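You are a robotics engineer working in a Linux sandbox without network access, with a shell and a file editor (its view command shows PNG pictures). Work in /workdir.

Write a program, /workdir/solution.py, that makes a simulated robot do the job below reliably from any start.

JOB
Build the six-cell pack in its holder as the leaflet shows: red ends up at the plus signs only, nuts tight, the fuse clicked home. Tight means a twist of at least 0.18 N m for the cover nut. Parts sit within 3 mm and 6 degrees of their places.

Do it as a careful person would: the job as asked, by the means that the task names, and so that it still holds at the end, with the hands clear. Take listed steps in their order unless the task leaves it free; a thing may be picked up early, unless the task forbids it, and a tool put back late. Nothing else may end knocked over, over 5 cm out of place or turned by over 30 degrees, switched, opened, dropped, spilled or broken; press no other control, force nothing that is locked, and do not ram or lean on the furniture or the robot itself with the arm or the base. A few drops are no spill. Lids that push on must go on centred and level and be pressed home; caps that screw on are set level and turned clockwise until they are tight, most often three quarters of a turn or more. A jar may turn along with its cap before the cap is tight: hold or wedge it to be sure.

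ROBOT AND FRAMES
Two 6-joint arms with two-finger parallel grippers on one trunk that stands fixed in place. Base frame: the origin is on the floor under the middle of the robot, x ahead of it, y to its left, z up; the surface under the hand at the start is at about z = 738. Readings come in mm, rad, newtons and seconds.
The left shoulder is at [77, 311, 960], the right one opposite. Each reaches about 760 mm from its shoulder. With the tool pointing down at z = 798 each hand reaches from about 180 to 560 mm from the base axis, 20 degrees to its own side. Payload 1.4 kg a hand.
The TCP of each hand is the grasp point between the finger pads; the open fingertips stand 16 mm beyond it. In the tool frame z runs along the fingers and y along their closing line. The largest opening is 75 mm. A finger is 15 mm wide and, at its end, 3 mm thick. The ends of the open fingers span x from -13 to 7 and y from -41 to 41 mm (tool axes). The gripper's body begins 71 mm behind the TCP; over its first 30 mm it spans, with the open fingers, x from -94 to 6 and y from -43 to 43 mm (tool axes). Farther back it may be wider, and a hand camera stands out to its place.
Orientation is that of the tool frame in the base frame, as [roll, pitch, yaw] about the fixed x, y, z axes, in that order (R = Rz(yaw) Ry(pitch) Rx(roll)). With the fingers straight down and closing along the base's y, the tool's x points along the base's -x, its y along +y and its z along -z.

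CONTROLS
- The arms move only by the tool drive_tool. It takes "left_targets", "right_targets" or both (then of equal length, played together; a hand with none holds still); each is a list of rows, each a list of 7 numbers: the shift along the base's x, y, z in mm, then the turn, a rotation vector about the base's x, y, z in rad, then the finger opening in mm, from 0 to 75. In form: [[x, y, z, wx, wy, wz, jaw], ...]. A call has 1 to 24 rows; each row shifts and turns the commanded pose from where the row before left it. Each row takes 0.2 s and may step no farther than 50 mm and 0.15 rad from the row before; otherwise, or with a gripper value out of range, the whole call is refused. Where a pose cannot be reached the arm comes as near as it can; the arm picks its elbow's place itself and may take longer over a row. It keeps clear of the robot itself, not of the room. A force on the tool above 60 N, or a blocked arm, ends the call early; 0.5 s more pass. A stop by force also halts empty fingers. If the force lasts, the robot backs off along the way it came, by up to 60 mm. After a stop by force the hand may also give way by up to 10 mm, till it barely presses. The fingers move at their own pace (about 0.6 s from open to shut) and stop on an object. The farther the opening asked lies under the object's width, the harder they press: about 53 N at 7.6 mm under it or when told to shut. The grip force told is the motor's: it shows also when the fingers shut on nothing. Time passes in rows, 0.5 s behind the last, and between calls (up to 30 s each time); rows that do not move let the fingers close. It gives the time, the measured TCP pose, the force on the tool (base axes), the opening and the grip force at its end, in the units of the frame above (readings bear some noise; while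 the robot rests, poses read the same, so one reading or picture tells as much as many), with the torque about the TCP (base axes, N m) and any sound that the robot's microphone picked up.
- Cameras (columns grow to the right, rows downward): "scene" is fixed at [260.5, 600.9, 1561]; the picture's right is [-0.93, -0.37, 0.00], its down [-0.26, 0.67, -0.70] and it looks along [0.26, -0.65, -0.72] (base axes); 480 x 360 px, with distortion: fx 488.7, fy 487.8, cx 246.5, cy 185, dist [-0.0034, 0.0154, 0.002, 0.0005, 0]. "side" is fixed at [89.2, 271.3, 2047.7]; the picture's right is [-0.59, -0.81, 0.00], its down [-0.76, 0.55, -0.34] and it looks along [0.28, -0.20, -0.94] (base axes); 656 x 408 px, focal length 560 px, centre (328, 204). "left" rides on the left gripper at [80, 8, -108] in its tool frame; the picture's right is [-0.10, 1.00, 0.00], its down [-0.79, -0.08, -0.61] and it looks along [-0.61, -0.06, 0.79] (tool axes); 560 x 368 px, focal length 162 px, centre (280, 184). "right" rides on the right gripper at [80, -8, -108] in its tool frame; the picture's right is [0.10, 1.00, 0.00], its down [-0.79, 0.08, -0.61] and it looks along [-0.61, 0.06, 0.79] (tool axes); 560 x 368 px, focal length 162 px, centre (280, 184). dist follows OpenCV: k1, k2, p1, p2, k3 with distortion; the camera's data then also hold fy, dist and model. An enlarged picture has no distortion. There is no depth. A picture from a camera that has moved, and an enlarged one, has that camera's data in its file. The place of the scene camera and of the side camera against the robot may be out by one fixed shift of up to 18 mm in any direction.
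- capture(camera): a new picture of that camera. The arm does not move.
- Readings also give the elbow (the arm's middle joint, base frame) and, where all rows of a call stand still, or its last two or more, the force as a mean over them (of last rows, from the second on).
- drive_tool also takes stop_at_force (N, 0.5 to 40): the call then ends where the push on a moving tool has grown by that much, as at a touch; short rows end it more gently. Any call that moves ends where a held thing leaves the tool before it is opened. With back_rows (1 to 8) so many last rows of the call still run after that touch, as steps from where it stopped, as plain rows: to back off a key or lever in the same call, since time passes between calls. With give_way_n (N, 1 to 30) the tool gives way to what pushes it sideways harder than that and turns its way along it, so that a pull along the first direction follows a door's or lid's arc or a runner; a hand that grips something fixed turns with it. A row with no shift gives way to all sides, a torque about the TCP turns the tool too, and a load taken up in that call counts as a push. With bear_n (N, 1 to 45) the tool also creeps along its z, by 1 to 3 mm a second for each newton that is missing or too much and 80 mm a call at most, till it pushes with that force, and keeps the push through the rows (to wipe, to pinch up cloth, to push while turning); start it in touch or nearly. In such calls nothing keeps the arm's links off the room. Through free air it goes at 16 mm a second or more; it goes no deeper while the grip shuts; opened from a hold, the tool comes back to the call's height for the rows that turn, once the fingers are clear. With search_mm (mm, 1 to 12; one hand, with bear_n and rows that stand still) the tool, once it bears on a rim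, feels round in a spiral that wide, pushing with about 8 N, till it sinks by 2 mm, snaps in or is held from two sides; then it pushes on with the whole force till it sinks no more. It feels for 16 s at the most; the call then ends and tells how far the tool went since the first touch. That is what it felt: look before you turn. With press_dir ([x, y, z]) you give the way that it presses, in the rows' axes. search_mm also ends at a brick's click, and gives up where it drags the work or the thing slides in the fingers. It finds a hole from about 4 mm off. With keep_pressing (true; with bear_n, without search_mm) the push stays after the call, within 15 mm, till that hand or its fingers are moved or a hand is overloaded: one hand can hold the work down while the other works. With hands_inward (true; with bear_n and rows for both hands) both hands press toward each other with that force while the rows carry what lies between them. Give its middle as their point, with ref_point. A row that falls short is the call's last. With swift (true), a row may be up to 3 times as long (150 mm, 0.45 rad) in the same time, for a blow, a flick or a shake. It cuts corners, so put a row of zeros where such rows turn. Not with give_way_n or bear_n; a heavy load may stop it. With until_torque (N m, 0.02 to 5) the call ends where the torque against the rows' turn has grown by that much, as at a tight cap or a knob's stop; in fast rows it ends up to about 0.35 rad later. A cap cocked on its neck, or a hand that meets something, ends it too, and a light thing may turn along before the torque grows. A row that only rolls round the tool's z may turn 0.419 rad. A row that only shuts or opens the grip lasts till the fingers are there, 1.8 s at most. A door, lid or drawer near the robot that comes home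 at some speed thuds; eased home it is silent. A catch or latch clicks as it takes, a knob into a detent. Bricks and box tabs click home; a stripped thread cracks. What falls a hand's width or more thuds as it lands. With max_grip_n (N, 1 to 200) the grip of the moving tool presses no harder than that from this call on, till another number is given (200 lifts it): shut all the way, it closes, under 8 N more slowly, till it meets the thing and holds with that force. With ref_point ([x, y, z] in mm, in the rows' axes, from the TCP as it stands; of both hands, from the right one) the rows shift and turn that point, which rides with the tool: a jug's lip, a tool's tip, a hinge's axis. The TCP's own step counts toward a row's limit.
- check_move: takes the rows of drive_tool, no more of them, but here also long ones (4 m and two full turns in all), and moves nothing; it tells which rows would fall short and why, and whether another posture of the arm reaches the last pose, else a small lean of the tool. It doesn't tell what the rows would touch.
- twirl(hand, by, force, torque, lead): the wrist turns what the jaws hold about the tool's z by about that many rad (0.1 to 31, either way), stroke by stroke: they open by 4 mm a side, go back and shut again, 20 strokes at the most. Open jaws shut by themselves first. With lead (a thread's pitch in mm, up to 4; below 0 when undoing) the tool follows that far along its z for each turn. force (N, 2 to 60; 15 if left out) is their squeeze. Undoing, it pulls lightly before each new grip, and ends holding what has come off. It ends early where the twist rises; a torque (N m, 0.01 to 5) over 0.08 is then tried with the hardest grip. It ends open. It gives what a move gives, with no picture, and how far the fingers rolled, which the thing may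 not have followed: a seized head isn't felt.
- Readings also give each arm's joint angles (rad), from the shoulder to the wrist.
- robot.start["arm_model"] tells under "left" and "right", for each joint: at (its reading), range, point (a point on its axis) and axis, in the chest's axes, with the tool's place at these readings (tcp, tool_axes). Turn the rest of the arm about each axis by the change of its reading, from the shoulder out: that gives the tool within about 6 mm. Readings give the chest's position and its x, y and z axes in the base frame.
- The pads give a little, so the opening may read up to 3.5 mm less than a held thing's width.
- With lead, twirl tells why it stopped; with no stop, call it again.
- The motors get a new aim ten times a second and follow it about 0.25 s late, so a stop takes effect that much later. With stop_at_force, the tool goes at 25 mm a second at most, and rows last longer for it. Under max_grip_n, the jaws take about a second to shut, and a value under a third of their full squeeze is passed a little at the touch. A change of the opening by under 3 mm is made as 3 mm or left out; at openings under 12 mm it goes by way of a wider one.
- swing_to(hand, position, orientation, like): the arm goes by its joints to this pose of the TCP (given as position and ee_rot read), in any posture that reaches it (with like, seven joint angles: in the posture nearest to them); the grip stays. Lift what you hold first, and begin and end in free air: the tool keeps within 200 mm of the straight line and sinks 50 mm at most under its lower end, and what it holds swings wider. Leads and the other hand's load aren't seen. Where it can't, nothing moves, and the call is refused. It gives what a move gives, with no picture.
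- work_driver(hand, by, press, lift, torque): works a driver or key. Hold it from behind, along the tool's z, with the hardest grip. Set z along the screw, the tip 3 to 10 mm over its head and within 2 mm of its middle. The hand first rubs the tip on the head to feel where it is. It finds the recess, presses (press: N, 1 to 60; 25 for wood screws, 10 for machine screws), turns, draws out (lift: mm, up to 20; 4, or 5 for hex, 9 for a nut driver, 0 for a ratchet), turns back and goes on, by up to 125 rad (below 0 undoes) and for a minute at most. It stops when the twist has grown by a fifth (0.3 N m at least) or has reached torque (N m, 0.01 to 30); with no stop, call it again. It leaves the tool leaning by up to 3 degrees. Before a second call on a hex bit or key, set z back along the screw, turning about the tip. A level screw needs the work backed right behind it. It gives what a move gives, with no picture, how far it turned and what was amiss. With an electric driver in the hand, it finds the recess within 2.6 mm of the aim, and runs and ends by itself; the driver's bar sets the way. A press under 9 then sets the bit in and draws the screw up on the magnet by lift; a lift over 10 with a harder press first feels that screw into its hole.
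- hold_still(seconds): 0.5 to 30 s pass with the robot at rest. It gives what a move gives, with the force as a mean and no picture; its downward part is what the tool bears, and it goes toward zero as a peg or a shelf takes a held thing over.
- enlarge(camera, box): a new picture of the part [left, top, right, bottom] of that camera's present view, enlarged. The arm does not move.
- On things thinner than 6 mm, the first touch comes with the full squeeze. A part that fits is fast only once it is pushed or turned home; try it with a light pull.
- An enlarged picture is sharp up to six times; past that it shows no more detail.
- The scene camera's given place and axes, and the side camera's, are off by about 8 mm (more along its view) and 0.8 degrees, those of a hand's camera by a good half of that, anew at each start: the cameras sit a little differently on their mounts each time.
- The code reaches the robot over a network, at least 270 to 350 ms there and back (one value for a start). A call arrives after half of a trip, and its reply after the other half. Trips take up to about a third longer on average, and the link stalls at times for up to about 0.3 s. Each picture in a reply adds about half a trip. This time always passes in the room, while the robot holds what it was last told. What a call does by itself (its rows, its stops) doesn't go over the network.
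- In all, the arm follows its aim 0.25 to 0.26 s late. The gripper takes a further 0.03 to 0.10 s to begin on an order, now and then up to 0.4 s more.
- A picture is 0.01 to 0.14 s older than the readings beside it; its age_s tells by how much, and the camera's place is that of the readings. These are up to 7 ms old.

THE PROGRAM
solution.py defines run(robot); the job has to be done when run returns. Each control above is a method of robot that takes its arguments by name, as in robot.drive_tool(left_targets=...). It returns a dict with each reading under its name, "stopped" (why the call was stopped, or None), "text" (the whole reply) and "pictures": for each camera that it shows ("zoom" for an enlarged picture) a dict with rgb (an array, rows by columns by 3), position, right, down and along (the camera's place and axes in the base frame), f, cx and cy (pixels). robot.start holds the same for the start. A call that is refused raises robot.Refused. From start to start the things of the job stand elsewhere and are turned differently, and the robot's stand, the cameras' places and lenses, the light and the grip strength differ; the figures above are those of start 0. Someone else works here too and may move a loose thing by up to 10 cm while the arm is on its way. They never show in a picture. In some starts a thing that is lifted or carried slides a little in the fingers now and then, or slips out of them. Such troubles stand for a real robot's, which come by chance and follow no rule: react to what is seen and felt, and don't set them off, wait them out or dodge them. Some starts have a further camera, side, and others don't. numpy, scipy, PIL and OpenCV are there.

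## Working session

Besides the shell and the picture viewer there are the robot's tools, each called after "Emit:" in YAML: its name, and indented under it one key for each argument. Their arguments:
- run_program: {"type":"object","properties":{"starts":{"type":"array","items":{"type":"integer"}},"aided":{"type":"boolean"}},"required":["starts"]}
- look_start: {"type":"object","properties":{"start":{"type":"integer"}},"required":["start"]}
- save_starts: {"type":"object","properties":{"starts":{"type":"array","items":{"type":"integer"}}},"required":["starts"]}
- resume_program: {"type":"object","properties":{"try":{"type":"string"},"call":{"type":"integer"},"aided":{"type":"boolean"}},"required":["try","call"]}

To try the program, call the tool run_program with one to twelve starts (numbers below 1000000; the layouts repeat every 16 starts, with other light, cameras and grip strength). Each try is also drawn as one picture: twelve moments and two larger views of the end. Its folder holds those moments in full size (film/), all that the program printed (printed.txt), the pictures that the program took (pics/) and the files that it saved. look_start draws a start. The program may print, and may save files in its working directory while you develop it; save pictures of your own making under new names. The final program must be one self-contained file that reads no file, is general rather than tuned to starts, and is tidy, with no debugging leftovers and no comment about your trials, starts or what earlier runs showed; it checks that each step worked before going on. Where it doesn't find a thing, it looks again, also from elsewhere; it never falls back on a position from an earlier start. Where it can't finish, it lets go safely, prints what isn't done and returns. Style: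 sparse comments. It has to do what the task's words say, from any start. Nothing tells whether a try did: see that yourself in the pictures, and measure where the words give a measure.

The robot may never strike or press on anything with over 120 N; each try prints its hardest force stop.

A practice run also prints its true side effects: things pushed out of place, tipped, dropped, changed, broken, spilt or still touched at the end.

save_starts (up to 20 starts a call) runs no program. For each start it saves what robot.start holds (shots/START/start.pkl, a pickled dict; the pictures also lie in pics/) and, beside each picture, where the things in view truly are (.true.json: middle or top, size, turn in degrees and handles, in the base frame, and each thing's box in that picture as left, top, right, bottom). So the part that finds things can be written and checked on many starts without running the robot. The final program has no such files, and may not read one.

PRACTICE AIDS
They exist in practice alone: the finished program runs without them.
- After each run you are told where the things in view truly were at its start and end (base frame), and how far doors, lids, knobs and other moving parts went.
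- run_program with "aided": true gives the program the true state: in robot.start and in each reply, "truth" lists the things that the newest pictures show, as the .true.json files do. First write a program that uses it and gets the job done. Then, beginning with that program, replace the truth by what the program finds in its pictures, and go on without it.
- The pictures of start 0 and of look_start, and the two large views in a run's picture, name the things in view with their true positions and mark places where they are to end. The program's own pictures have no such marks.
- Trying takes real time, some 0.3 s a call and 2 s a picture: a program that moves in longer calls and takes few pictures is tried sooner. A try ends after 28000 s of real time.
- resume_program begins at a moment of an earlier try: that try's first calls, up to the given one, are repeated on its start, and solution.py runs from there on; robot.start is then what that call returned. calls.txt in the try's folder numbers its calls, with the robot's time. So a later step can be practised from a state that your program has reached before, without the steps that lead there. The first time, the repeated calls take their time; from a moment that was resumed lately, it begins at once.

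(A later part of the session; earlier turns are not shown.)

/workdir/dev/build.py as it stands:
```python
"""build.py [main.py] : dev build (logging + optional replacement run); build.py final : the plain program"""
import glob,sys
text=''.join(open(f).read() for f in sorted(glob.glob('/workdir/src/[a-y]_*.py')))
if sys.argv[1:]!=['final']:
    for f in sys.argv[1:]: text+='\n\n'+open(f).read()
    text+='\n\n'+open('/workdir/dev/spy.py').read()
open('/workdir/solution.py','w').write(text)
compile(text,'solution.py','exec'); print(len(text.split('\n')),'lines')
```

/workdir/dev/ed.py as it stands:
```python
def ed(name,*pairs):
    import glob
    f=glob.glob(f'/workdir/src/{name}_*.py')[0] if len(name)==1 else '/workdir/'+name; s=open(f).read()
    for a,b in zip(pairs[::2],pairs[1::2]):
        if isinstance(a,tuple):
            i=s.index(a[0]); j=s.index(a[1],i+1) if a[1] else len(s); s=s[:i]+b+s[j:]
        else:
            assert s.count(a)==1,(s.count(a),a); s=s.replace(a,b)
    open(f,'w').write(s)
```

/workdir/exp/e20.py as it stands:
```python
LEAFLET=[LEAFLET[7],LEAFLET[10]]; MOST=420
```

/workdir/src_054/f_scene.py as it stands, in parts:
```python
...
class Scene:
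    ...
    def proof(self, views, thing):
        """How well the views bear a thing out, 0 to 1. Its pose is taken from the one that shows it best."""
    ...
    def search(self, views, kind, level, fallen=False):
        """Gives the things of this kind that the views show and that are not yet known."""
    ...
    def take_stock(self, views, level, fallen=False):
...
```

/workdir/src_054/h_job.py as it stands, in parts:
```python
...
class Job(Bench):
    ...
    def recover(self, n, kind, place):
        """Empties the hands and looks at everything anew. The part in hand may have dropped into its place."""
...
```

Emit:
run_program:
  starts: [1000,1001,1002,1003,1004,1005,1006,1007,1008,1009,1010,1011]

```text
start 1000: the program ran to its end; ended at 1431 s after 821 calls; force stops 0; side effects: none; picture: runs/055_start1000/film.png
truly, at the start (base frame, mm): round cell middle [438.0, 266.0, 777.0], turned -130.0 degrees; round cell middle [561.0, 208.0, 783.0], turned -179.0 degrees; round cell middle [543.0, 297.0, 777.0], turned 48.0 degrees; round cell middle [633.0, 209.0, 783.0], turned -179.0 degrees; round cell middle [443.0, 108.0, 777.0], turned 21.0 degrees; round cell middle [669.0, 210.0, 783.0], turned -179.0 degrees; contact board middle [421.0, -33.0, 746.0], turned 87.0 degrees; pack cover middle [469.0, -314.0, 776.0], turned -115.0 degrees; cover nut middle [628.0, -126.0, 748.0], turned 27.0 degrees; cover nut middle [526.0, -184.0, 748.0], turned 72.0 degrees; plug-in fuse middle [485.0, -30.0, 747.0], turned 28.0 degrees; fuse block middle [507.0, 105.0, 751.0], turned -89.0 degrees; cell block middle [579.0, 208.0, 755.0], turned 1.0 degrees
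truly, at the end (base frame, mm): round cell middle [577.0, 6.0, 790.0], turned -113.0 degrees; round cell middle [601.0, 7.0, 790.0], turned 150.0 degrees; round cell middle [577.0, -43.0, 790.0], turned 19.0 degrees; round cell middle [602.0, -42.0, 790.0], turned 148.0 degrees; round cell middle [602.0, -18.0, 790.0], turned -10.0 degrees; round cell middle [577.0, -18.0, 790.0], turned 150.0 degrees; contact board middle [590.0, -18.0, 829.0], turned -90.0 degrees; pack cover middle [590.0, -18.0, 815.0], turned -90.0 degrees; cover nut middle [589.0, 28.0, 842.0], turned -56.0 degrees; cover nut middle [590.0, -64.0, 842.0], turned 51.0 degrees; plug-in fuse middle [590.0, -17.0, 853.0], turned 89.0 degrees; cell block middle [575.0, 209.0, 755.0], turned 1.0 degrees; fuse block middle [507.0, 105.0, 751.0], turned -89.0 degrees
The pack is built.

start 1001: the program ran to its end; ended at 1407 s after 798 calls; force stops 0; side effects: none; picture: runs/055_start1001/film.png
truly, at the start (base frame, mm): round cell middle [470.0, 75.0, 773.0], turned 178.0 degrees; round cell middle [541.0, 72.0, 773.0], turned 178.0 degrees; round cell middle [409.0, 112.0, 767.0], turned 104.0 degrees; round cell middle [613.0, 70.0, 773.0], turned 178.0 degrees; round cell middle [550.0, 138.0, 767.0], turned -98.0 degrees; round cell middle [649.0, 68.0, 773.0], turned 178.0 degrees; contact board middle [358.0, -176.0, 736.0], turned 173.0 degrees; pack cover middle [663.0, -62.0, 765.0], turned 131.0 degrees; cover nut middle [584.0, -272.0, 738.0], turned -161.0 degrees; cover nut middle [547.0, -358.0, 738.0], turned 167.0 degrees; plug-in fuse middle [344.0, -59.0, 736.0], turned -110.0 degrees; cell case middle [548.0, -140.0, 789.0], turned -95.0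 degrees; fuse block middle [480.0, -4.0, 741.0], turned -95.0 degrees; video antenna middle [568.0, 685.0, 775.0], turned -95.0 degrees; cell block middle [559.0, 72.0, 745.0], turned -2.0 degrees
truly, at the end (base frame, mm): round cell middle [539.0, -110.0, 780.0], turned -140.0 degrees; round cell middle [564.0, -112.0, 780.0], turned 175.0 degrees; round cell middle [561.0, -137.0, 780.0], turned 78.0 degrees; round cell middle [559.0, -161.0, 780.0], turned 162.0 degrees; round cell middle [535.0, -159.0, 780.0], turned -133.0 degrees; round cell middle [537.0, -135.0, 780.0], turned 144.0 degrees; contact board middle [550.0, -136.0, 819.0], turned -95.0 degrees; pack cover middle [549.0, -136.0, 804.0], turned -95.0 degrees; cover nut middle [553.0, -90.0, 832.0], turned 161.0 degrees; cover nut middle [545.0, -182.0, 832.0], turned -171.0 degrees; plug-in fuse middle [549.0, -136.0, 843.0], turned 85.0 degrees; cell case middle [549.0, -141.0, 789.0], turned -95.0 degrees; video antenna middle [568.0, 685.0, 775.0], turned -95.0 degrees
contact board: the contact board is not as it was seen
The pack is built.

start 1002: the program ran to its end; ended at 1401 s after 765 calls; force stops 0; side effects: none; picture: runs/055_start1002/film.png
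truly, at the start (base frame, mm): round cell middle [385.0, 91.0, 780.0], turned 112.0 degrees; round cell middle [505.0, 286.0, 786.0], turned 178.0 degrees; round cell middle [319.0, 215.0, 780.0], turned 152.0 degrees; round cell middle [577.0, 284.0, 786.0], turned 178.0 degrees; round cell middle [609.0, 188.0, 780.0], turned -144.0 degrees; round cell middle [613.0, 283.0, 786.0], turned 178.0 degrees; contact board middle [669.0, -171.0, 749.0], turned -114.0 degrees; pack cover middle [656.0, 15.0, 779.0], turned 102.0 degrees; cover nut middle [478.0, -149.0, 751.0], turned 77.0 degrees; cover nut middle [547.0, -251.0, 751.0], turned -80.0 degrees; plug-in fuse middle [444.0, 76.0, 754.0], turned 143.0 degrees; fuse block middle [440.0, 198.0, 754.0], turned -92.0 degrees; cell block middle [523.0, 286.0, 758.0], turned -2.0 degrees; cell case middle [517.0, 66.0, 802.0], turned -92.0 degrees
truly, at the end (base frame, mm): round cell middle [505.0, 96.0, 793.0], turned 100.0 degrees; round cell middle [530.0, 95.0, 793.0], turned 130.0 degrees; round cell middle [529.0, 71.0, 793.0], turned 143.0 degrees; round cell middle [504.0, 72.0, 793.0], turned 131.0 degrees; round cell middle [503.0, 47.0, 793.0], turned 143.0 degrees; round cell middle [528.0, 46.0, 793.0], turned 132.0 degrees; contact board middle [517.0, 71.0, 832.0], turned -92.0 degrees; pack cover middle [517.0, 72.0, 818.0], turned 88.0 degrees; cover nut middle [515.0, 25.0, 845.0], turned 164.0 degrees; cover nut middle [518.0, 117.0, 845.0], turned -68.0 degrees; plug-in fuse middle [517.0, 72.0, 856.0], turned 88.0 degrees; fuse block middle [440.0, 198.0, 754.0], turned -92.0 degrees; cell block middle [520.0, 286.0, 758.0], turned -2.0 degrees
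truly, parts that move: flasher power switch turns from -7 (shut) to 7 (open) degrees: -7 at the start, -7 to -7 on the way, -7 at the end
contact board: the contact board is not as it was seen
The pack is built.

start 1003: the program ran to its end; ended at 1340 s after 742 calls; force stops 0; side effects: none; picture: runs/055_start1003/film.png
truly, at the start (base frame, mm): round cell middle [300.0, 87.0, 770.0], turned -2.0 degrees; round cell middle [516.0, 109.0, 776.0], turned 180.0 degrees; round cell middle [534.0, 211.0, 770.0], turned 4.0 degrees; round cell middle [588.0, 109.0, 776.0], turned 180.0 degrees; round cell middle [632.0, -38.0, 770.0], turned 175.0 degrees; round cell middle [624.0, 108.0, 776.0], turned 180.0 degrees; contact board middle [362.0, -155.0, 739.0], turned -56.0 degrees; pack cover middle [618.0, -136.0, 768.0], turned -96.0 degrees; cover nut middle [418.0, -256.0, 741.0], turned 55.0 degrees; cover nut middle [455.0, -352.0, 741.0], turned 65.0 degrees; plug-in fuse middle [541.0, 39.0, 739.0], turned 0.0 degrees; fuse block middle [436.0, 32.0, 744.0], turned -93.0 degrees; cell case middle [509.0, -101.0, 792.0], turned -93.0 degrees; cell block middle [534.0, 109.0, 748.0], turned 0.0 degrees
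truly, at the end (base frame, mm): round cell middle [522.0, -97.0, 783.0], turned -41.0 degrees; round cell middle [524.0, -72.0, 783.0], turned 146.0 degrees; round cell middle [499.0, -70.0, 783.0], turned 31.0 degrees; round cell middle [521.0, -121.0, 783.0], turned 148.0 degrees; round cell middle [497.0, -120.0, 783.0], turned 158.0 degrees; round cell middle [498.0, -95.0, 783.0], turned 163.0 degrees; contact board middle [510.0, -96.0, 822.0], turned -93.0 degrees; pack cover middle [510.0, -95.0, 807.0], turned -93.0 degrees; cover nut middle [512.0, -50.0, 834.0], turned 80.0 degrees; cover nut middle [507.0, -142.0, 834.0], turned 131.0 degrees; plug-in fuse middle [510.0, -95.0, 846.0], turned 87.0 degrees; video antenna middle [501.0, 724.0, 778.0], turned -93.0 degrees; cell block middle [530.0, 109.0, 748.0], turned 0.0 degrees; cell case middle [510.0, -101.0, 792.0], turned -93.0 degrees
nut: the nut is not as it was seen
The pack is built.

start 1004: the program ran to its end; ended at 1418 s after 828 calls; force stops 0; side effects: none; picture: runs/055_start1004/film.png
truly, at the start (base frame, mm): 
truly, at the end (base frame, mm): 
The pack is built.

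start 1005: the program ran to its end; ended at 1902 s after 970 calls; force stops 0; side effects: none; picture: runs/055_start1005/film.png
truly, at the start (base frame, mm): round cell middle [388.0, 366.0, 771.0], turned 166.0 degrees; round cell middle [457.0, 349.0, 771.0], turned 166.0 degrees; round cell middle [331.0, 167.0, 765.0], turned -85.0 degrees; round cell middle [527.0, 331.0, 771.0], turned 166.0 degrees; round cell middle [539.0, 232.0, 765.0], turned 9.0 degrees; round cell middle [562.0, 323.0, 771.0], turned 166.0 degrees; contact board middle [469.0, -233.0, 734.0], turned 30.0 degrees; pack cover middle [631.0, 66.0, 764.0], turned 117.0 degrees; cover nut middle [479.0, -97.0, 736.0], turned 63.0 degrees; cover nut middle [610.0, -145.0, 736.0], turned -160.0 degrees; plug-in fuse middle [451.0, 86.0, 741.0], turned 50.0 degrees; cell block middle [475.0, 344.0, 743.0], turned -14.0 degrees; fuse block middle [424.0, 200.0, 739.0], turned -85.0 degrees
truly, at the end (base frame, mm): round cell middle [501.0, 107.0, 778.0], turned -160.0 degrees; round cell middle [529.0, 61.0, 778.0], turned 127.0 degrees; round cell middle [527.0, 85.0, 778.0], turned -75.0 degrees; round cell middle [525.0, 109.0, 778.0], turned 127.0 degrees; round cell middle [505.0, 58.0, 778.0], turned -59.0 degrees; round cell middle [502.0, 82.0, 778.0], turned 127.0 degrees; contact board middle [515.0, 84.0, 817.0], turned -84.0 degrees; pack cover middle [515.0, 83.0, 803.0], turned 96.0 degrees; cover nut middle [520.0, 37.0, 830.0], turned 13.0 degrees; cover nut middle [510.0, 129.0, 830.0], turned -169.0 degrees; plug-in fuse middle [445.0, 85.0, 745.0], turned 136.0 degrees; cell block middle [474.0, 345.0, 743.0], turned -14.0 degrees; fuse block middle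 [424.0, 200.0, 739.0], turned -85.0 degrees
contact board: the contact board is not as it was seen
fuse: the fingers missed the fuse
fuse: the fuse is not as it was seen
fuse: the fuse is not as it was seen
fuse: the fuse is not as it was seen
fuse: the fuse is not as it was seen
fuse: the fuse is not as it was seen
fuse: the fuse is not as it was seen
fuse: the fuse is not as it was seen
Stopping: the fuse could not be fitted.
Not done: fuse

start 1006: the program ran to its end; ended at 1347 s after 760 calls; force stops 0; side effects: none; picture: runs/055_start1006/film.png
truly, at the start (base frame, mm): round cell middle [331.0, 293.0, 778.0], turned 117.0 degrees; round cell middle [538.0, 255.0, 784.0], turned -175.0 degrees; round cell middle [381.0, 253.0, 778.0], turned -29.0 degrees; round cell middle [609.0, 261.0, 784.0], turned -175.0 degrees; round cell middle [536.0, 322.0, 778.0], turned -127.0 degrees; round cell middle [645.0, 264.0, 784.0], turned -175.0 degrees; contact board middle [355.0, 135.0, 747.0], turned -143.0 degrees; pack cover middle [670.0, 145.0, 776.0], turned -68.0 degrees; cover nut middle [471.0, -22.0, 749.0], turned 40.0 degrees; cover nut middle [587.0, -203.0, 749.0], turned -144.0 degrees; plug-in fuse middle [387.0, 179.0, 756.0], turned 91.0 degrees; cell block middle [556.0, 257.0, 756.0], turned 5.0 degrees; fuse block middle [479.0, 157.0, 752.0], turned -86.0 degrees
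truly, at the end (base frame, mm): round cell middle [559.0, 13.0, 791.0], turned 125.0 degrees; round cell middle [580.0, 64.0, 791.0], turned 152.0 degrees; round cell middle [555.0, 63.0, 791.0], turned -34.0 degrees; round cell middle [583.0, 15.0, 791.0], turned 149.0 degrees; round cell middle [581.0, 40.0, 791.0], turned -150.0 degrees; round cell middle [557.0, 37.0, 791.0], turned 153.0 degrees; contact board middle [569.0, 39.0, 830.0], turned -85.0 degrees; pack cover middle [569.0, 39.0, 815.0], turned -85.0 degrees; cover nut middle [572.0, -7.0, 843.0], turned 5.0 degrees; cover nut middle [565.0, 84.0, 843.0], turned -157.0 degrees; plug-in fuse middle [569.0, 39.0, 854.0], turned 95.0 degrees; cell block middle [551.0, 257.0, 756.0], turned 5.0 degrees; fuse block middle [479.0, 157.0, 752.0], turned -86.0 degrees
cover: the cover is not in its place
The pack is built.

start 1007: the program ran to its end; ended at 1344 s after 732 calls; force stops 0; side effects: none; picture: runs/055_start1007/film.png
truly, at the start (base frame, mm): round cell middle [321.0, 119.0, 770.0], turned 12.0 degrees; round cell middle [514.0, 182.0, 776.0], turned -178.0 degrees; round cell middle [323.0, 211.0, 770.0], turned 146.0 degrees; round cell middle [586.0, 185.0, 776.0], turned -178.0 degrees; round cell middle [597.0, 92.0, 770.0], turned -57.0 degrees; round cell middle [622.0, 187.0, 776.0], turned -178.0 degrees; contact board middle [363.0, -25.0, 739.0], turned 36.0 degrees; pack cover middle [489.0, -319.0, 768.0], turned 85.0 degrees; cover nut middle [512.0, -129.0, 741.0], turned -54.0 degrees; cover nut middle [613.0, -232.0, 741.0], turned -35.0 degrees; plug-in fuse middle [369.0, 115.0, 739.0], turned -97.0 degrees; fuse block middle [465.0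, 99.0, 744.0], turned -90.0 degrees; cell block middle [532.0, 183.0, 748.0], turned 2.0 degrees; cell case middle [544.0, -31.0, 791.0], turned -90.0 degrees
truly, at the end (base frame, mm): round cell middle [556.0, -26.0, 783.0], turned -11.0 degrees; round cell middle [557.0, -50.0, 783.0], turned 148.0 degrees; round cell middle [531.0, -1.0, 783.0], turned 124.0 degrees; round cell middle [556.0, -1.0, 783.0], turned 149.0 degrees; round cell middle [531.0, -50.0, 783.0], turned -86.0 degrees; round cell middle [532.0, -26.0, 783.0], turned 148.0 degrees; contact board middle [544.0, -26.0, 822.0], turned -90.0 degrees; pack cover middle [544.0, -26.0, 807.0], turned 90.0 degrees; cover nut middle [545.0, 20.0, 834.0], turned -130.0 degrees; cover nut middle [544.0, -72.0, 834.0], turned 8.0 degrees; plug-in fuse middle [544.0, -26.0, 845.0], turned 88.0 degrees; cell block middle [530.0, 183.0, 748.0], turned 2.0 degrees; fuse block middle [465.0, 99.0, 744.0], turned -90.0 degrees
The pack is built.

start 1008: the program ran to its end; ended at 1292 s after 708 calls; force stops 0; side effects: none; picture: runs/055_start1008/film.png
truly, at the start (base frame, mm): round cell middle [355.0, 92.0, 773.0], turned 73.0 degrees; round cell middle [462.0, 180.0, 779.0], turned 180.0 degrees; round cell middle [426.0, 180.0, 779.0], turned 180.0 degrees; round cell middle [534.0, 179.0, 779.0], turned 180.0 degrees; round cell middle [637.0, 9.0, 773.0], turned -22.0 degrees; round cell middle [570.0, 179.0, 779.0], turned 180.0 degrees; contact board middle [298.0, -80.0, 742.0], turned 0.0 degrees; pack cover middle [569.0, -236.0, 772.0], turned 86.0 degrees; cover nut middle [429.0, -84.0, 744.0], turned 43.0 degrees; cover nut middle [461.0, -161.0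, 744.0], turned 156.0 degrees; plug-in fuse middle [398.0, -25.0, 743.0], turned -121.0 degrees; cell case middle [530.0, -80.0, 795.0], turned -97.0 degrees; fuse block middle [466.0, 58.0, 747.0], turned -97.0 degrees; cell block middle [480.0, 180.0, 751.0], turned 0.0 degrees
truly, at the end (base frame, mm): round cell middle [543.0, -77.0, 786.0], turned 36.0 degrees; round cell middle [546.0, -52.0, 786.0], turned 173.0 degrees; round cell middle [522.0, -49.0, 786.0], turned -131.0 degrees; round cell middle [540.0, -100.0, 786.0], turned 142.0 degrees; round cell middle [516.0, -97.0, 786.0], turned -43.0 degrees; round cell middle [518.0, -73.0, 786.0], turned 143.0 degrees; contact board middle [531.0, -74.0, 825.0], turned -96.0 degrees; pack cover middle [531.0, -75.0, 811.0], turned 84.0 degrees; cover nut middle [525.0, -121.0, 838.0], turned 83.0 degrees; cover nut middle [536.0, -29.0, 838.0], turned 148.0 degrees; plug-in fuse middle [531.0, -75.0, 849.0], turned 84.0 degrees; cell block middle [477.0, 180.0, 751.0], turned 0.0 degrees; fuse block middle [466.0, 58.0, 747.0], turned -97.0 degrees
The pack is built.

start 1009: the program ran to its end; ended at 1346 s after 758 calls; force stops 0; side effects: none; picture: runs/055_start1009/film.png
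truly, at the start (base frame, mm): round cell middle [343.0, 159.0, 780.0], turned -117.0 degrees; round cell middle [495.0, 290.0, 786.0], turned -171.0 degrees; round cell middle [385.0, 183.0, 780.0], turned -81.0 degrees; round cell middle [566.0, 301.0, 786.0], turned -171.0 degrees; round cell middle [683.0, 177.0, 780.0], turned 89.0 degrees; round cell middle [602.0, 307.0, 786.0], turned -171.0 degrees; contact board middle [457.0, -188.0, 749.0], turned 116.0 degrees; pack cover middle [660.0, 14.0, 778.0], turned 104.0 degrees; cover nut middle [482.0, -67.0, 751.0], turned -143.0 degrees; cover nut middle [550.0, -72.0, 751.0], turned 95.0 degrees; plug-in fuse middle [354.0, 63.0, 749.0], turned 25.0 degrees; cell block middle [513.0, 293.0, 758.0], turned 9.0 degrees; fuse block middle [470.0, 172.0, 754.0], turned -85.0 degrees
truly, at the end (base frame, mm): round cell middle [574.0, 56.0, 793.0], turned -116.0 degrees; round cell middle [571.0, 80.0, 793.0], turned 152.0 degrees; round cell middle [546.0, 78.0, 793.0], turned -96.0 degrees; round cell middle [575.0, 32.0, 793.0], turned 154.0 degrees; round cell middle [550.0, 29.0, 793.0], turned 16.0 degrees; round cell middle [548.0, 53.0, 793.0], turned 150.0 degrees; contact board middle [561.0, 54.0, 832.0], turned -84.0 degrees; pack cover middle [561.0, 55.0, 817.0], turned 96.0 degrees; cover nut middle [565.0, 9.0, 845.0], turned 117.0 degrees; cover nut middle [557.0, 100.0, 845.0], turned 68.0 degrees; plug-in fuse middle [561.0, 55.0, 856.0], turned 97.0 degrees; cell block middle [510.0, 292.0, 758.0], turned 9.0 degrees; fuse block middle [470.0, 172.0, 754.0], turned -85.0 degrees
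The pack is built.

start 1010: the program ran to its end; ended at 1220 s after 689 calls; force stops 0; side effects: none; picture: runs/055_start1010/film.png
truly, at the start (base frame, mm): round cell middle [336.0, 250.0, 744.0], turned 89.0 degrees; round cell middle [475.0, 244.0, 774.0], turned 169.0 degrees; round cell middle [285.0, 232.0, 768.0], turned -142.0 degrees; round cell middle [546.0, 230.0, 774.0], turned 169.0 degrees; round cell middle [368.0, 343.0, 768.0], turned 79.0 degrees; round cell middle [581.0, 223.0, 774.0], turned 169.0 degrees; contact board middle [383.0, -232.0, 737.0], turned 105.0 degrees; pack cover middle [623.0, -262.0, 767.0], turned -98.0 degrees; cover nut middle [318.0, 36.0, 739.0], turned 7.0 degrees; cover nut middle [467.0, -119.0, 739.0], turned -180.0 degrees; plug-in fuse middle [259.0, 89.0, 738.0], turned 13.0 degrees; cell case middle [506.0, 21.0, 790.0], turned -96.0 degrees; fuse block middle [440.0, 158.0, 742.0], turned -96.0 degrees; cell block middle [493.0, 241.0, 746.0], turned -11.0 degrees
truly, at the end (base frame, mm): round cell middle [492.0, 2.0, 781.0], turned -42.0 degrees; round cell middle [494.0, 27.0, 781.0], turned 128.0 degrees; round cell middle [497.0, 51.0, 781.0], turned -131.0 degrees; round cell middle [516.0, -1.0, 781.0], turned 129.0 degrees; round cell middle [518.0, 23.0, 781.0], turned 44.0 degrees; round cell middle [521.0, 48.0, 781.0], turned 130.0 degrees; contact board middle [507.0, 25.0, 820.0], turned -96.0 degrees; pack cover middle [507.0, 26.0, 806.0], turned -96.0 degrees; cover nut middle [502.0, -21.0, 833.0], turned -36.0 degrees; cover nut middle [512.0, 71.0, 833.0], turned -171.0 degrees; plug-in fuse middle [506.0, 26.0, 844.0], turned 83.0 degrees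; cell block middle [491.0, 241.0, 746.0], turned -11.0 degrees; fuse block middle [440.0, 158.0, 742.0], turned -96.0 degrees
The pack is built.

start 1011: the program ran to its end; ended at 1325 s after 737 calls; force stops 0; side effects: none; picture: runs/055_start1011/film.png
truly, at the start (base frame, mm): round cell middle [414.0, 415.0, 765.0], turned -156.0 degrees; round cell middle [523.0, 264.0, 771.0], turned -180.0 degrees; round cell middle [367.0, 138.0, 765.0], turned 40.0 degrees; round cell middle [595.0, 264.0, 771.0], turned -180.0 degrees; round cell middle [632.0, 341.0, 765.0], turned -129.0 degrees; round cell middle [631.0, 264.0, 771.0], turned -180.0 degrees; contact board middle [315.0, -6.0, 734.0], turned -129.0 degrees; pack cover middle [457.0, -262.0, 763.0], turned 76.0 degrees; cover nut middle [446.0, -33.0, 736.0], turned 126.0 degrees; cover nut middle [481.0, -87.0, 736.0], turned 141.0 degrees; plug-in fuse middle [512.0, 192.0, 739.0], turned -29.0 degrees; fuse block middle [482.0, 190.0, 739.0], turned -96.0 degrees; cell block middle [541.0, 264.0, 743.0], turned 0.0 degrees; cell case middle [529.0, 59.0, 787.0], turned -92.0 degrees
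truly, at the end (base frame, mm): round cell middle [518.0, 89.0, 778.0], turned -127.0 degrees; round cell middle [540.0, 39.0, 778.0], turned 135.0 degrees; round cell middle [541.0, 64.0, 778.0], turned 40.0 degrees; round cell middle [542.0, 89.0, 778.0], turned 133.0 degrees; round cell middle [515.0, 40.0, 778.0], turned 141.0 degrees; round cell middle [516.0, 64.0, 778.0], turned 134.0 degrees; contact board middle [529.0, 64.0, 817.0], turned -92.0 degrees; pack cover middle [528.0, 65.0, 802.0], turned 88.0 degrees; cover nut middle [527.0, 18.0, 830.0], turned 33.0 degrees; cover nut middle [530.0, 110.0, 830.0], turned 60.0 degrees; plug-in fuse middle [529.0, 65.0, 841.0], turned 89.0 degrees; fuse block middle [481.0, 191.0, 739.0], turned -97.0 degrees; cell block middle [538.0, 264.0, 743.0], turned 0.0 degrees
The pack is built.
```

```bash
cd /workdir; cat dev/fin.py; ls runs/055_start1005 runs/055_start1005/pics | head -20; awk 'NR>=700' runs/055_start1005/calls.txt | cut -c1-110 | head -120 | awk '{printf "%s | ", $0} END{print ""}' | cut -c1-6000
```

```text
"""fin.py RUN.START cols scale call... : pictures of a final-build run by call number (enlarge calls)"""
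import sys,glob,re,cv2,numpy as np,json
def table(r):
    d=sorted(glob.glob(f'/workdir/runs/{r.replace(".","_start")}'))[0]
    calls=[int(l.split()[0]) for l in open(d+'/calls.txt') if re.match(r'\d',l) and 'enlarge' in l]
    pics=sorted(glob.glob(d+'/pics/*_zoom.png'),key=lambda p:int(p.split('/')[-1].split('_')[0]))
    return calls,pics
if __name__=='__main__':
    calls,pics=table(sys.argv[1]); print(len(calls),len(pics))
    m=dict(zip(calls[::-1],pics[::-1])); cols,k=int(sys.argv[2]),float(sys.argv[3]); ims=[]
    for a in sys.argv[4:]:
        im=cv2.resize(cv2.imread(m[int(a)]),None,fx=k,fy=k,interpolation=cv2.INTER_CUBIC if k>1 else cv2.INTER_AREA)
        im=np.ascontiguousarray(im[::-1,::-1]); cv2.putText(im,a,(4,16),0,0.55,(0,255,255),1); ims.append(im)
    while len(ims)%cols: ims.append(0*ims[0])
    cv2.imwrite('/workdir/out/a.png',np.vstack([np.hstack(ims[i:i+cols]) for i in range(0,len(ims),cols)]))
runs/055_start1005:
calls.txt
film
film.png
pics
printed.txt
solution.py

runs/055_start1005/pics:
000_left.json
000_left.png
000_right.json
000_right.png
000_scene.json
000_scene.png
000_side.json
000_side.png
004_zoom.json
004_zoom.png
005_zoom.json
700 1354.0 s drive_tool | 701 1355.5 s drive_tool | 702 1355.9 s enlarge | 703 1356.5 s enlarge | 704 1357.1 s enlarge | 705 1357.7 s enlarge | 706 1358.3 s enlarge | 707 1358.9 s enlarge | 708 1359.5 s enlarge | 709 1360.0 s enlarge | 710 1360.6 s enlarge | 711 1361.2 s enlarge | 712 1361.7 s enlarge | 713 1362.3 s enlarge | 714 1385.5 s drive_tool | 715 1391.5 s drive_tool | 716 1394.2 s drive_tool | 717 1394.6 s enlarge | 718 1401.0 s drive_tool | 719 1404.1 s drive_tool | 720 1409.9 s drive_tool | 721 1410.3 s enlarge | 722 1411.3 s enlarge | 723 1415.7 s drive_tool | 724 1417.0 s drive_tool | 725 1420.3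 s drive_tool | 726 1420.7 s enlarge | 727 1421.3 s enlarge | 728 1421.8 s enlarge | 729 1422.4 s enlarge | 730 1422.9 s enlarge | 731 1423.5 s enlarge | 732 1424.2 s enlarge | 733 1424.8 s enlarge | 734 1425.4 s enlarge | 735 1426.0 s enlarge | 736 1426.5 s enlarge | 737 1427.2 s enlarge | 738 1449.8 s drive_tool | 739 1454.2 s drive_tool | 740 1454.7 s enlarge | 741 1460.9 s drive_tool | 742 1466.8 s drive_tool | 743 1467.2 s enlarge | 744 1468.2 s enlarge | 745 1472.7 s drive_tool | 746 1474.0 s drive_tool | 747 1477.3 s drive_tool | 748 1477.6 s enlarge | 749 1478.2 s enlarge | 750 1478.7 s enlarge | 751 1479.3 s enlarge | 752 1479.9 s enlarge | 753 1480.5 s enlarge | 754 1481.0 s enlarge | 755 1481.6 s enlarge | 756 1482.2 s enlarge | 757 1482.7 s enlarge | 758 1483.3 s enlarge | 759 1483.9 s enlarge | 760 1488.1 s drive_tool | 761 1491.2 s drive_tool | 762 1491.6 s enlarge | 763 1492.3 s enlarge | 764 1493.0 s enlarge | 765 1493.5 s enlarge | 766 1494.0 s enlarge | 767 1494.6 s enlarge | 768 1495.2 s enlarge | 769 1495.8 s enlarge | 770 1496.4 s enlarge | 771 1497.0 s enlarge | 772 1497.5 s enlarge | 773 1498.0 s enlarge | 774 1502.6 s drive_tool | 775 1506.1 s drive_tool | 776 1506.5 s enlarge | 777 1507.0 s enlarge | 778 1507.5 s enlarge | 779 1508.1 s enlarge | 780 1508.6 s enlarge | 781 1509.3 s enlarge | 782 1509.9 s enlarge | 783 1510.4 s enlarge | 784 1511.0 s enlarge | 785 1511.5 s enlarge | 786 1512.1 s enlarge | 787 1512.8 s enlarge | 788 1538.8 s drive_tool | 789 1544.9 s drive_tool | 790 1548.0 s drive_tool | 791 1548.4 s enlarge | 792 1554.9 s drive_tool | 793 1558.0 s drive_tool | 794 1563.8 s drive_tool | 795 1564.2 s enlarge | 796 1565.2 s enlarge | 797 1569.6 s drive_tool | 798 1570.9 s drive_tool | 799 1574.2 s drive_tool | 800 1574.6 s enlarge |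 801 1575.2 s enlarge | 802 1575.8 s enlarge | 803 1576.4 s enlarge | 804 1576.9 s enlarge | 805 1577.6 s enlarge | 806 1578.2 s enlarge | 807 1578.8 s enlarge | 808 1579.3 s enlarge | 809 1580.0 s enlarge | 810 1580.5 s enlarge | 811 1581.1 s enlarge | 812 1585.3 s drive_tool | 813 1588.5 s drive_tool | 814 1588.8 s enlarge | 815 1589.4 s enlarge | 816 1590.2 s enlarge | 817 1590.7 s enlarge | 818 1591.3 s enlarge | 819 1591.8 s enlarge | 
```

View /workdir/runs/055_start1005/film.png

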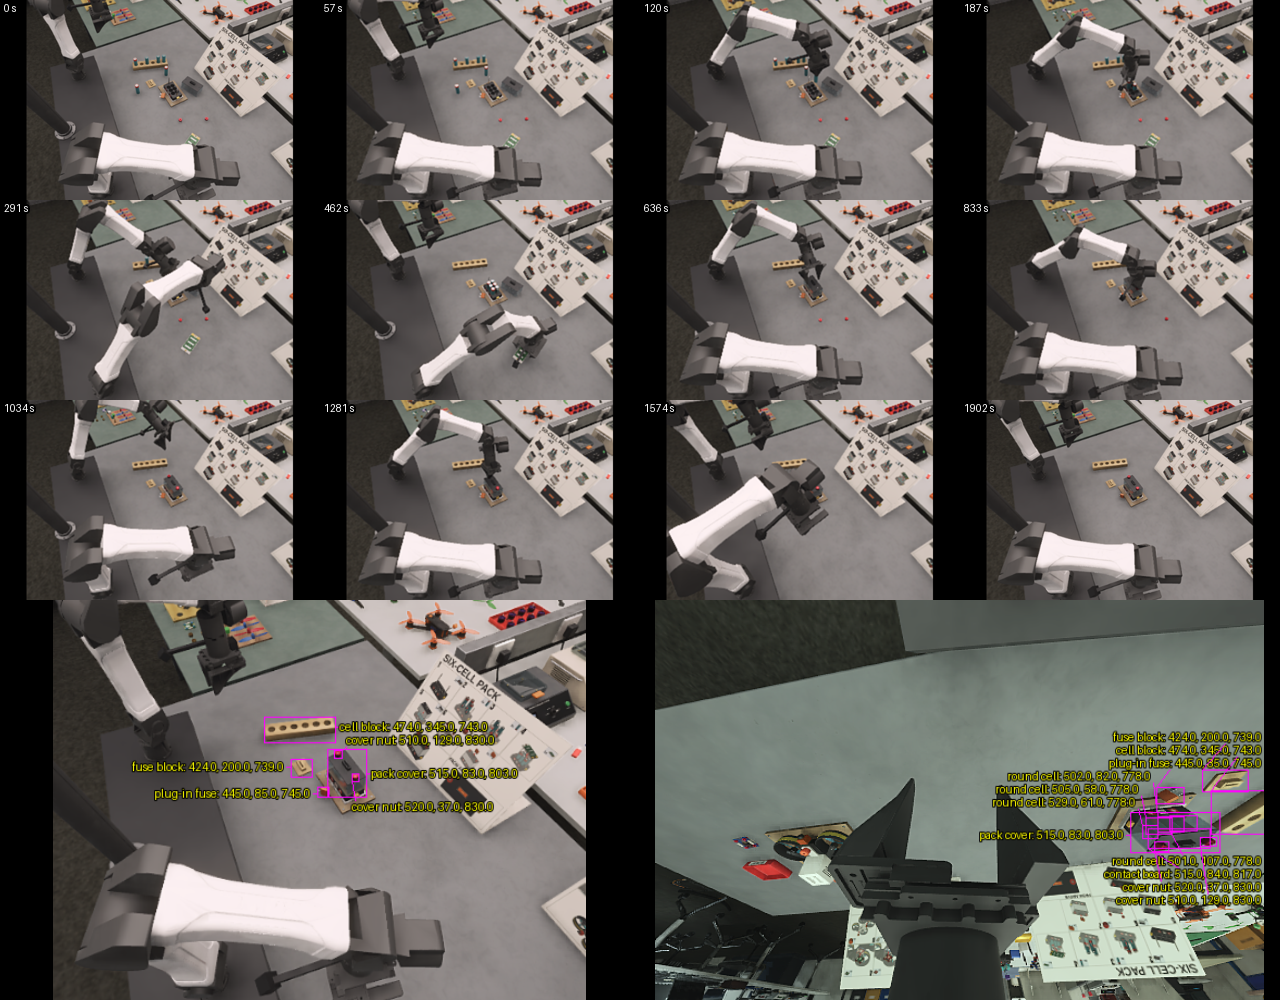

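```bash
cd /workdir; awk 'NR>=675 && NR<=701' runs/055_start1005/calls.txt | awk '{printf "%s %s | ", $1,substr($4,1,3)} END{print ""}'; grep enlarge runs/055_start1005/calls.txt | awk '$1>675{print $1}' | awk 'BEGIN{p=0}{a[NR]=$1}END{for(i=1;i<=NR;i++) if(a[i-1]!=a[i]-1 && a[i+1]!=a[i]+1) printf "%s ",a[i]}'
```

```text
675 dri | 676 dri | 677 dri | 678 dri | 679 enl | 680 enl | 681 dri | 682 dri | 683 dri | 684 dri | 685 enl | 686 dri | 687 enl | 688 dri | 689 dri | 690 dri | 691 dri | 692 dri | 693 dri | 694 dri | 695 dri | 696 enl | 697 enl | 698 dri | 699 dri | 700 dri | 701 dri | 
685 687 717 740 791 843 894 945 968 
```

```bash
cd /workdir; python dev/fin.py 055.1005 3 0.8 685 687 717 740 791 843 894 945 968
```

```text
457 457
```

View /workdir/out/a.png

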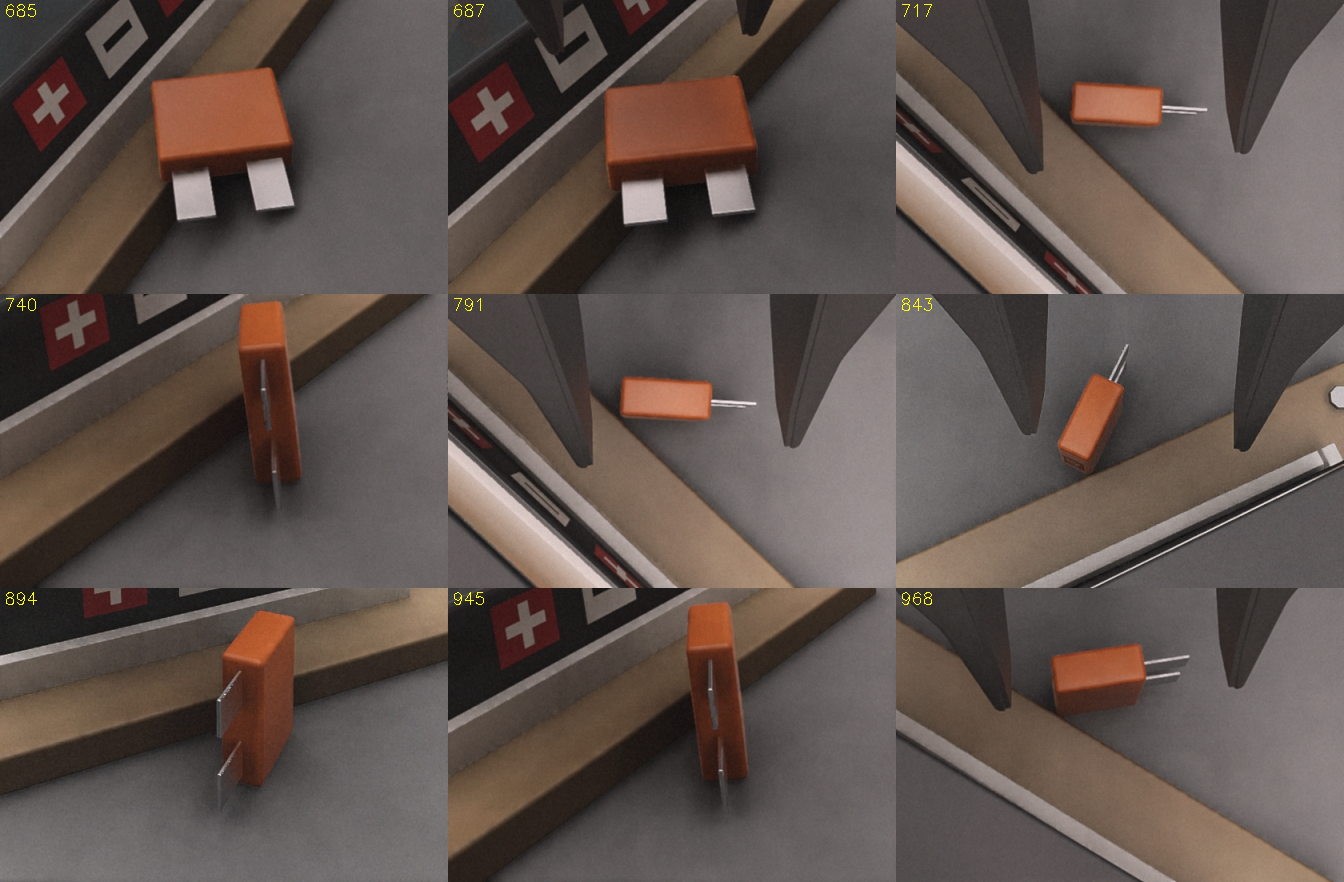

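```bash
cd /workdir; cat exp/e22.py; cat exp/e28.py; ls exp
```

```text
MOST=2000
def setup(robot):
    j=restore(robot,'/workdir/runs/040_start105/state1.pkl'); _n[1]=860
    for a in j.arms:
        a.relax(); a.jaw=a.width; a.snapped=False
    j.loose=[t for t in j.loose if t.kind in (CELL_RACK,FUSE_RACK)]
    cover=j.built.pop()
    for kind,place in LEAFLET:
        j.built.append(cover if kind is PACK_COVER else Thing(kind,j.case.T@pose(place)))
    return j
def bear(self, point, travel, most):
    lever = point - self.goal[:3, 3]
    fuse=JOB.built[-1]
    with contextlib.suppress(Stopped):
        for force in np.arange(2, most + 1, 3):
            self.shift(0 * EZ, load=wrench(-force * EZ, lever), rows=5)
            if force%6==2:
                self.look(around(fuse.corners,10)); JOB.other(self).look(around(fuse.corners,10))
            if self.snapped or norm((self.goal - self.T)[:3, 3]) > travel + 5 + 0.35 * force:
                break
    self.shift(0 * EZ, load=NO_LOAD, rows=8)
    self.look(around(fuse.corners,10)); JOB.other(self).look(around(fuse.corners,10))
Arm.bear=bear
def run(robot):
    global JOB
    j=JOB=setup(robot)
    Bench.park=lambda *a: None
    fuse=j.built[-1]
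    arm=j.press(fuse,FUSE_SEAT)
    j.rise(arm,fuse,FUSE_SEAT)
LEAFLET=LEAFLET[7:]; MOST=800
args.txt
common.py
e1.py
e10.py
e11.py
e12.py
e13.py
e14.py
e2.py
e20.py
e21.py
e22.py
e23.py
e24.py
e25.py
e26.py
e27.py
e28.py
e3.py
e4.py
e5.py
e6.py
e7.py
e8.py
e9.py
extra.txt
old_bench.py
```

```bash
cd /workdir/dev; python - <<'E'
from ed import ed
ed('g','''        self.tried = []

    def other''','''        self.tried, self.glimpsed = [], []

    def other''',
'def survey(self, views=None):','def survey(self, views=None, wary=False):',
'''        self.loose = [thing for thing in self.loose if self.proof(seen[0], thing) > 0.6]
        self.take_stock(seen[0], 0.62)
''','''        self.loose = [thing for thing in self.loose if self.proof(seen[0], thing) > 0.6] + self.glimpsed
        self.glimpsed = []
        self.take_stock(seen[0], 0.62, wary)
''',
'''                self.take_stock(seen[0], 0.62)
''','''                self.take_stock(seen[0], 0.62, wary)
''',
'''            self.loose += itertools.islice(self.search([view], kind, 0.55), 1)
''','''            anew = (found for fallen in (False, True) for found in self.search([view], kind, 0.6, fallen))
            self.glimpsed = list(itertools.islice(anew, 1))
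''')
ed('h','def recover(self, n, kind, place):','def recover(self, n, kind, place, wary):','        self.survey()\n','        self.survey(wary=wary)\n',
'self.recover(n, kind, place)','self.recover(n, kind, place, wary=attempt % 2 == 0)')
E
cd ..; sed -n '/def survey/,/^    def get_bearings/p' src/g_bench.py; echo 'LEAFLET=[LEAFLET[10]]; MOST=100' > exp/e29.py; python dev/build.py exp/e29.py
```

```text
    def survey(self, views=None, wary=False):
        """Finds all loose things, from further lookouts while any is lacking, and then with less and less to go by."""
        seen = [views or self.overlook(LOOKOUTS[0])]
        self.loose = [thing for thing in self.loose if self.proof(seen[0], thing) > 0.6] + self.glimpsed
        self.glimpsed = []
        self.take_stock(seen[0], 0.62, wary)
        for lookout in LOOKOUTS[1:]:
            if any(map(self.lacking, STOCK)):
                seen.insert(0, self.overlook(lookout))
                self.take_stock(seen[0], 0.62, wary)
        for (level, fallen), views in itertools.product(((0.54, False), (0.62, True), (0.5, True)), seen):
            self.take_stock(views, level, fallen)

    def get_bearings(self):
1910 lines
```

```bash
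cd /workdir/dev; python - <<'E'
from ed import ed
ed('g','and then with less and less to go by."""','''and then with less and less to go by.

        What a close look has just shown is taken as it is. wary: any face of a thing is reckoned with from the first.
        """''')
E
cd ..; python dev/build.py exp/e20.py
```

```text
1913 lines
```

Emit:
run_program:
  starts: [1005,237,253,269]
  aided: true

```text
start 1005: the program ran to its end; ended at 764 s after 421 calls; force stops 0; side effects: cp fuse is still touched; picture: runs/056_start1005/film.png
truly, at the start (base frame, mm): round cell middle [388.0, 366.0, 771.0], turned 166.0 degrees; round cell middle [457.0, 349.0, 771.0], turned 166.0 degrees; round cell middle [331.0, 167.0, 765.0], turned -85.0 degrees; round cell middle [527.0, 331.0, 771.0], turned 166.0 degrees; round cell middle [539.0, 232.0, 765.0], turned 9.0 degrees; round cell middle [562.0, 323.0, 771.0], turned 166.0 degrees; contact board middle [469.0, -233.0, 734.0], turned 30.0 degrees; pack cover middle [631.0, 66.0, 764.0], turned 117.0 degrees; cover nut middle [479.0, -97.0, 736.0], turned 63.0 degrees; cover nut middle [610.0, -145.0, 736.0], turned -160.0 degrees; plug-in fuse middle [451.0, 86.0, 741.0], turned 50.0 degrees; cell block middle [475.0, 344.0, 743.0], turned -14.0 degrees; fuse block middle [424.0, 200.0, 739.0], turned -85.0 degrees
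truly, at the end (base frame, mm): round cell middle [388.0, 366.0, 771.0], turned 166.0 degrees; round cell middle [457.0, 349.0, 771.0], turned 166.0 degrees; round cell middle [331.0, 167.0, 765.0], turned -85.0 degrees; round cell middle [527.0, 331.0, 771.0], turned 166.0 degrees; round cell middle [539.0, 232.0, 765.0], turned 9.0 degrees; round cell middle [562.0, 323.0, 771.0], turned 166.0 degrees; contact board middle [469.0, -233.0, 734.0], turned 30.0 degrees; pack cover middle [516.0, 84.0, 803.0], turned 95.0 degrees; cover nut middle [479.0, -97.0, 736.0], turned 63.0 degrees; cover nut middle [610.0, -145.0, 736.0], turned -160.0 degrees; plug-in fuse middle [515.0, 85.0, 850.0], turned -87.0 degrees; cell case middle [516.0, 79.0, 787.0], turned -85.0 degrees; fuse block middle [424.0, 200.0, 739.0], turned -85.0 degrees; cell block middle [475.0, 344.0, 743.0], turned -14.0 degrees; leaflet middle [850.0, 15.0, 863.0], turned -82.0 degrees
fuse: the fingers missed the fuse
fuse: the fuse is not as it was seen
fuse: the fingers missed the fuse
fuse: the fuse is not in the fingers as it was taken
fuse: the fingers missed the fuse
^^^^^^^^^^^^^
  File "solution.py", line 618, in play
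    self.send(rows[i:i + 24], **options)
    ~~~~~~~~~^^^^^^^^^^^^^^^^^^^^^^^^^^^
  File "solution.py", line 622, in send
    self.reply = self.robot.drive_tool(**{f"{self.hand}_targets": np.array(rows, float).tolist()}, **options)
                 ~~~~~~~~~~~~~~~~~~~~~^^^^^^^^^^^^^^^^^^^^^^^^^^^^^^^^^^^^^^^^^^^^^^^^^^^^^^^^^^^^^^^^^^^^^^^
  File "solution.py", line 1837, in call
    if _n[1]>globals().get('MOST',1400): raise _Abort('dev abort')
                                         ^^^^^^^^^^^^^^^^^^^^^^^^^
<run_path>._Abort: dev abort

start 237: the program ran to its end; ended at 289 s after 186 calls; force stops 0; side effects: none; picture: runs/056_start237/film.png
truly, at the start (base frame, mm): round cell middle [388.0, 366.0, 771.0], turned 166.0 degrees; round cell middle [457.0, 349.0, 771.0], turned 166.0 degrees; round cell middle [331.0, 167.0, 765.0], turned -85.0 degrees; round cell middle [527.0, 331.0, 771.0], turned 166.0 degrees; round cell middle [539.0, 232.0, 765.0], turned 9.0 degrees; round cell middle [562.0, 323.0, 771.0], turned 166.0 degrees; contact board middle [469.0, -233.0, 734.0], turned 30.0 degrees; pack cover middle [631.0, 66.0, 764.0], turned 117.0 degrees; cover nut middle [479.0, -97.0, 736.0], turned 63.0 degrees; cover nut middle [610.0, -145.0, 736.0], turned -160.0 degrees; plug-in fuse middle [451.0, 86.0, 741.0], turned 50.0 degrees; cell case middle [515.0, 78.0, 787.0], turned -85.0 degrees; cell block middle [475.0, 344.0, 743.0], turned -14.0 degrees; fuse block middle [424.0, 200.0, 739.0], turned -85.0 degrees
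truly, at the end (base frame, mm): round cell middle [388.0, 366.0, 771.0], turned 166.0 degrees; round cell middle [457.0, 349.0, 771.0], turned 166.0 degrees; round cell middle [331.0, 167.0, 765.0], turned -85.0 degrees; round cell middle [527.0, 331.0, 771.0], turned 166.0 degrees; round cell middle [539.0, 232.0, 765.0], turned 9.0 degrees; round cell middle [562.0, 323.0, 771.0], turned 166.0 degrees; contact board middle [469.0, -233.0, 734.0], turned 30.0 degrees; pack cover middle [516.0, 84.0, 803.0], turned 95.0 degrees; cover nut middle [479.0, -97.0, 736.0], turned 63.0 degrees; cover nut middle [610.0, -145.0, 736.0], turned -160.0 degrees; plug-in fuse middle [516.0, 84.0, 841.0], turned 96.0 degrees; cell block middle [475.0, 344.0, 743.0], turned -14.0 degrees; fuse block middle [424.0, 200.0, 739.0], turned -85.0 degrees
The pack is built.

start 253: the program ran to its end; ended at 278 s after 171 calls; force stops 0; side effects: none; picture: runs/056_start253/film.png
truly, at the start (base frame, mm): round cell middle [387.0, 366.0, 771.0], turned 166.0 degrees; round cell middle [457.0, 349.0, 771.0], turned 166.0 degrees; round cell middle [331.0, 167.0, 765.0], turned -85.0 degrees; round cell middle [527.0, 332.0, 771.0], turned 166.0 degrees; round cell middle [539.0, 232.0, 765.0], turned 9.0 degrees; round cell middle [562.0, 323.0, 771.0], turned 166.0 degrees; contact board middle [469.0, -232.0, 734.0], turned 30.0 degrees; pack cover middle [631.0, 66.0, 764.0], turned 117.0 degrees; cover nut middle [479.0, -96.0, 736.0], turned 63.0 degrees; cover nut middle [610.0, -144.0, 736.0], turned -160.0 degrees; plug-in fuse middle [451.0, 87.0, 741.0], turned 50.0 degrees; fuse block middle [424.0, 200.0, 739.0], turned -85.0 degrees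; cell block middle [475.0, 344.0, 743.0], turned -14.0 degrees; cell case middle [515.0, 79.0, 787.0], turned -85.0 degrees
truly, at the end (base frame, mm): round cell middle [387.0, 366.0, 771.0], turned 166.0 degrees; round cell middle [457.0, 349.0, 771.0], turned 166.0 degrees; round cell middle [331.0, 167.0, 765.0], turned -85.0 degrees; round cell middle [527.0, 332.0, 771.0], turned 166.0 degrees; round cell middle [539.0, 232.0, 765.0], turned 9.0 degrees; round cell middle [562.0, 323.0, 771.0], turned 166.0 degrees; contact board middle [469.0, -232.0, 734.0], turned 30.0 degrees; pack cover middle [514.0, 84.0, 803.0], turned 95.0 degrees; cover nut middle [479.0, -96.0, 736.0], turned 63.0 degrees; cover nut middle [610.0, -144.0, 736.0], turned -160.0 degrees; plug-in fuse middle [514.0, 84.0, 842.0], turned 96.0 degrees; cell block middle [475.0, 344.0, 743.0], turned -14.0 degrees; fuse block middle [424.0, 200.0, 739.0], turned -85.0 degrees
The pack is built.

start 269: the program ran to its end; ended at 318 s after 203 calls; force stops 0; side effects: none; picture: runs/056_start269/film.png
truly, at the start (base frame, mm): round cell middle [387.0, 366.0, 771.0], turned 166.0 degrees; round cell middle [457.0, 349.0, 771.0], turned 166.0 degrees; round cell middle [331.0, 167.0, 765.0], turned -85.0 degrees; round cell middle [527.0, 332.0, 771.0], turned 166.0 degrees; round cell middle [539.0, 232.0, 765.0], turned 9.0 degrees; round cell middle [562.0, 323.0, 771.0], turned 166.0 degrees; contact board middle [469.0, -232.0, 734.0], turned 30.0 degrees; pack cover middle [631.0, 66.0, 764.0], turned 117.0 degrees; cover nut middle [479.0, -96.0, 736.0], turned 63.0 degrees; cover nut middle [610.0, -144.0, 736.0], turned -160.0 degrees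; plug-in fuse middle [451.0, 87.0, 741.0], turned 50.0 degrees; cell case middle [515.0, 79.0, 787.0], turned -85.0 degrees; cell block middle [475.0, 344.0, 743.0], turned -14.0 degrees; fuse block middle [424.0, 200.0, 739.0], turned -85.0 degrees
truly, at the end (base frame, mm): round cell middle [387.0, 366.0, 771.0], turned 166.0 degrees; round cell middle [457.0, 349.0, 771.0], turned 166.0 degrees; round cell middle [331.0, 167.0, 765.0], turned -85.0 degrees; round cell middle [527.0, 332.0, 771.0], turned 166.0 degrees; round cell middle [539.0, 232.0, 765.0], turned 9.0 degrees; round cell middle [562.0, 323.0, 771.0], turned 166.0 degrees; contact board middle [469.0, -232.0, 734.0], turned 30.0 degrees; pack cover middle [516.0, 83.0, 803.0], turned 95.0 degrees; cover nut middle [479.0, -96.0, 736.0], turned 63.0 degrees; cover nut middle [610.0, -144.0, 736.0], turned -160.0 degrees; plug-in fuse middle [516.0, 84.0, 841.0], turned 95.0 degrees; cell block middle [475.0, 344.0, 743.0], turned -14.0 degrees; fuse block middle [424.0, 200.0, 739.0], turned -85.0 degrees
The pack is built.
```

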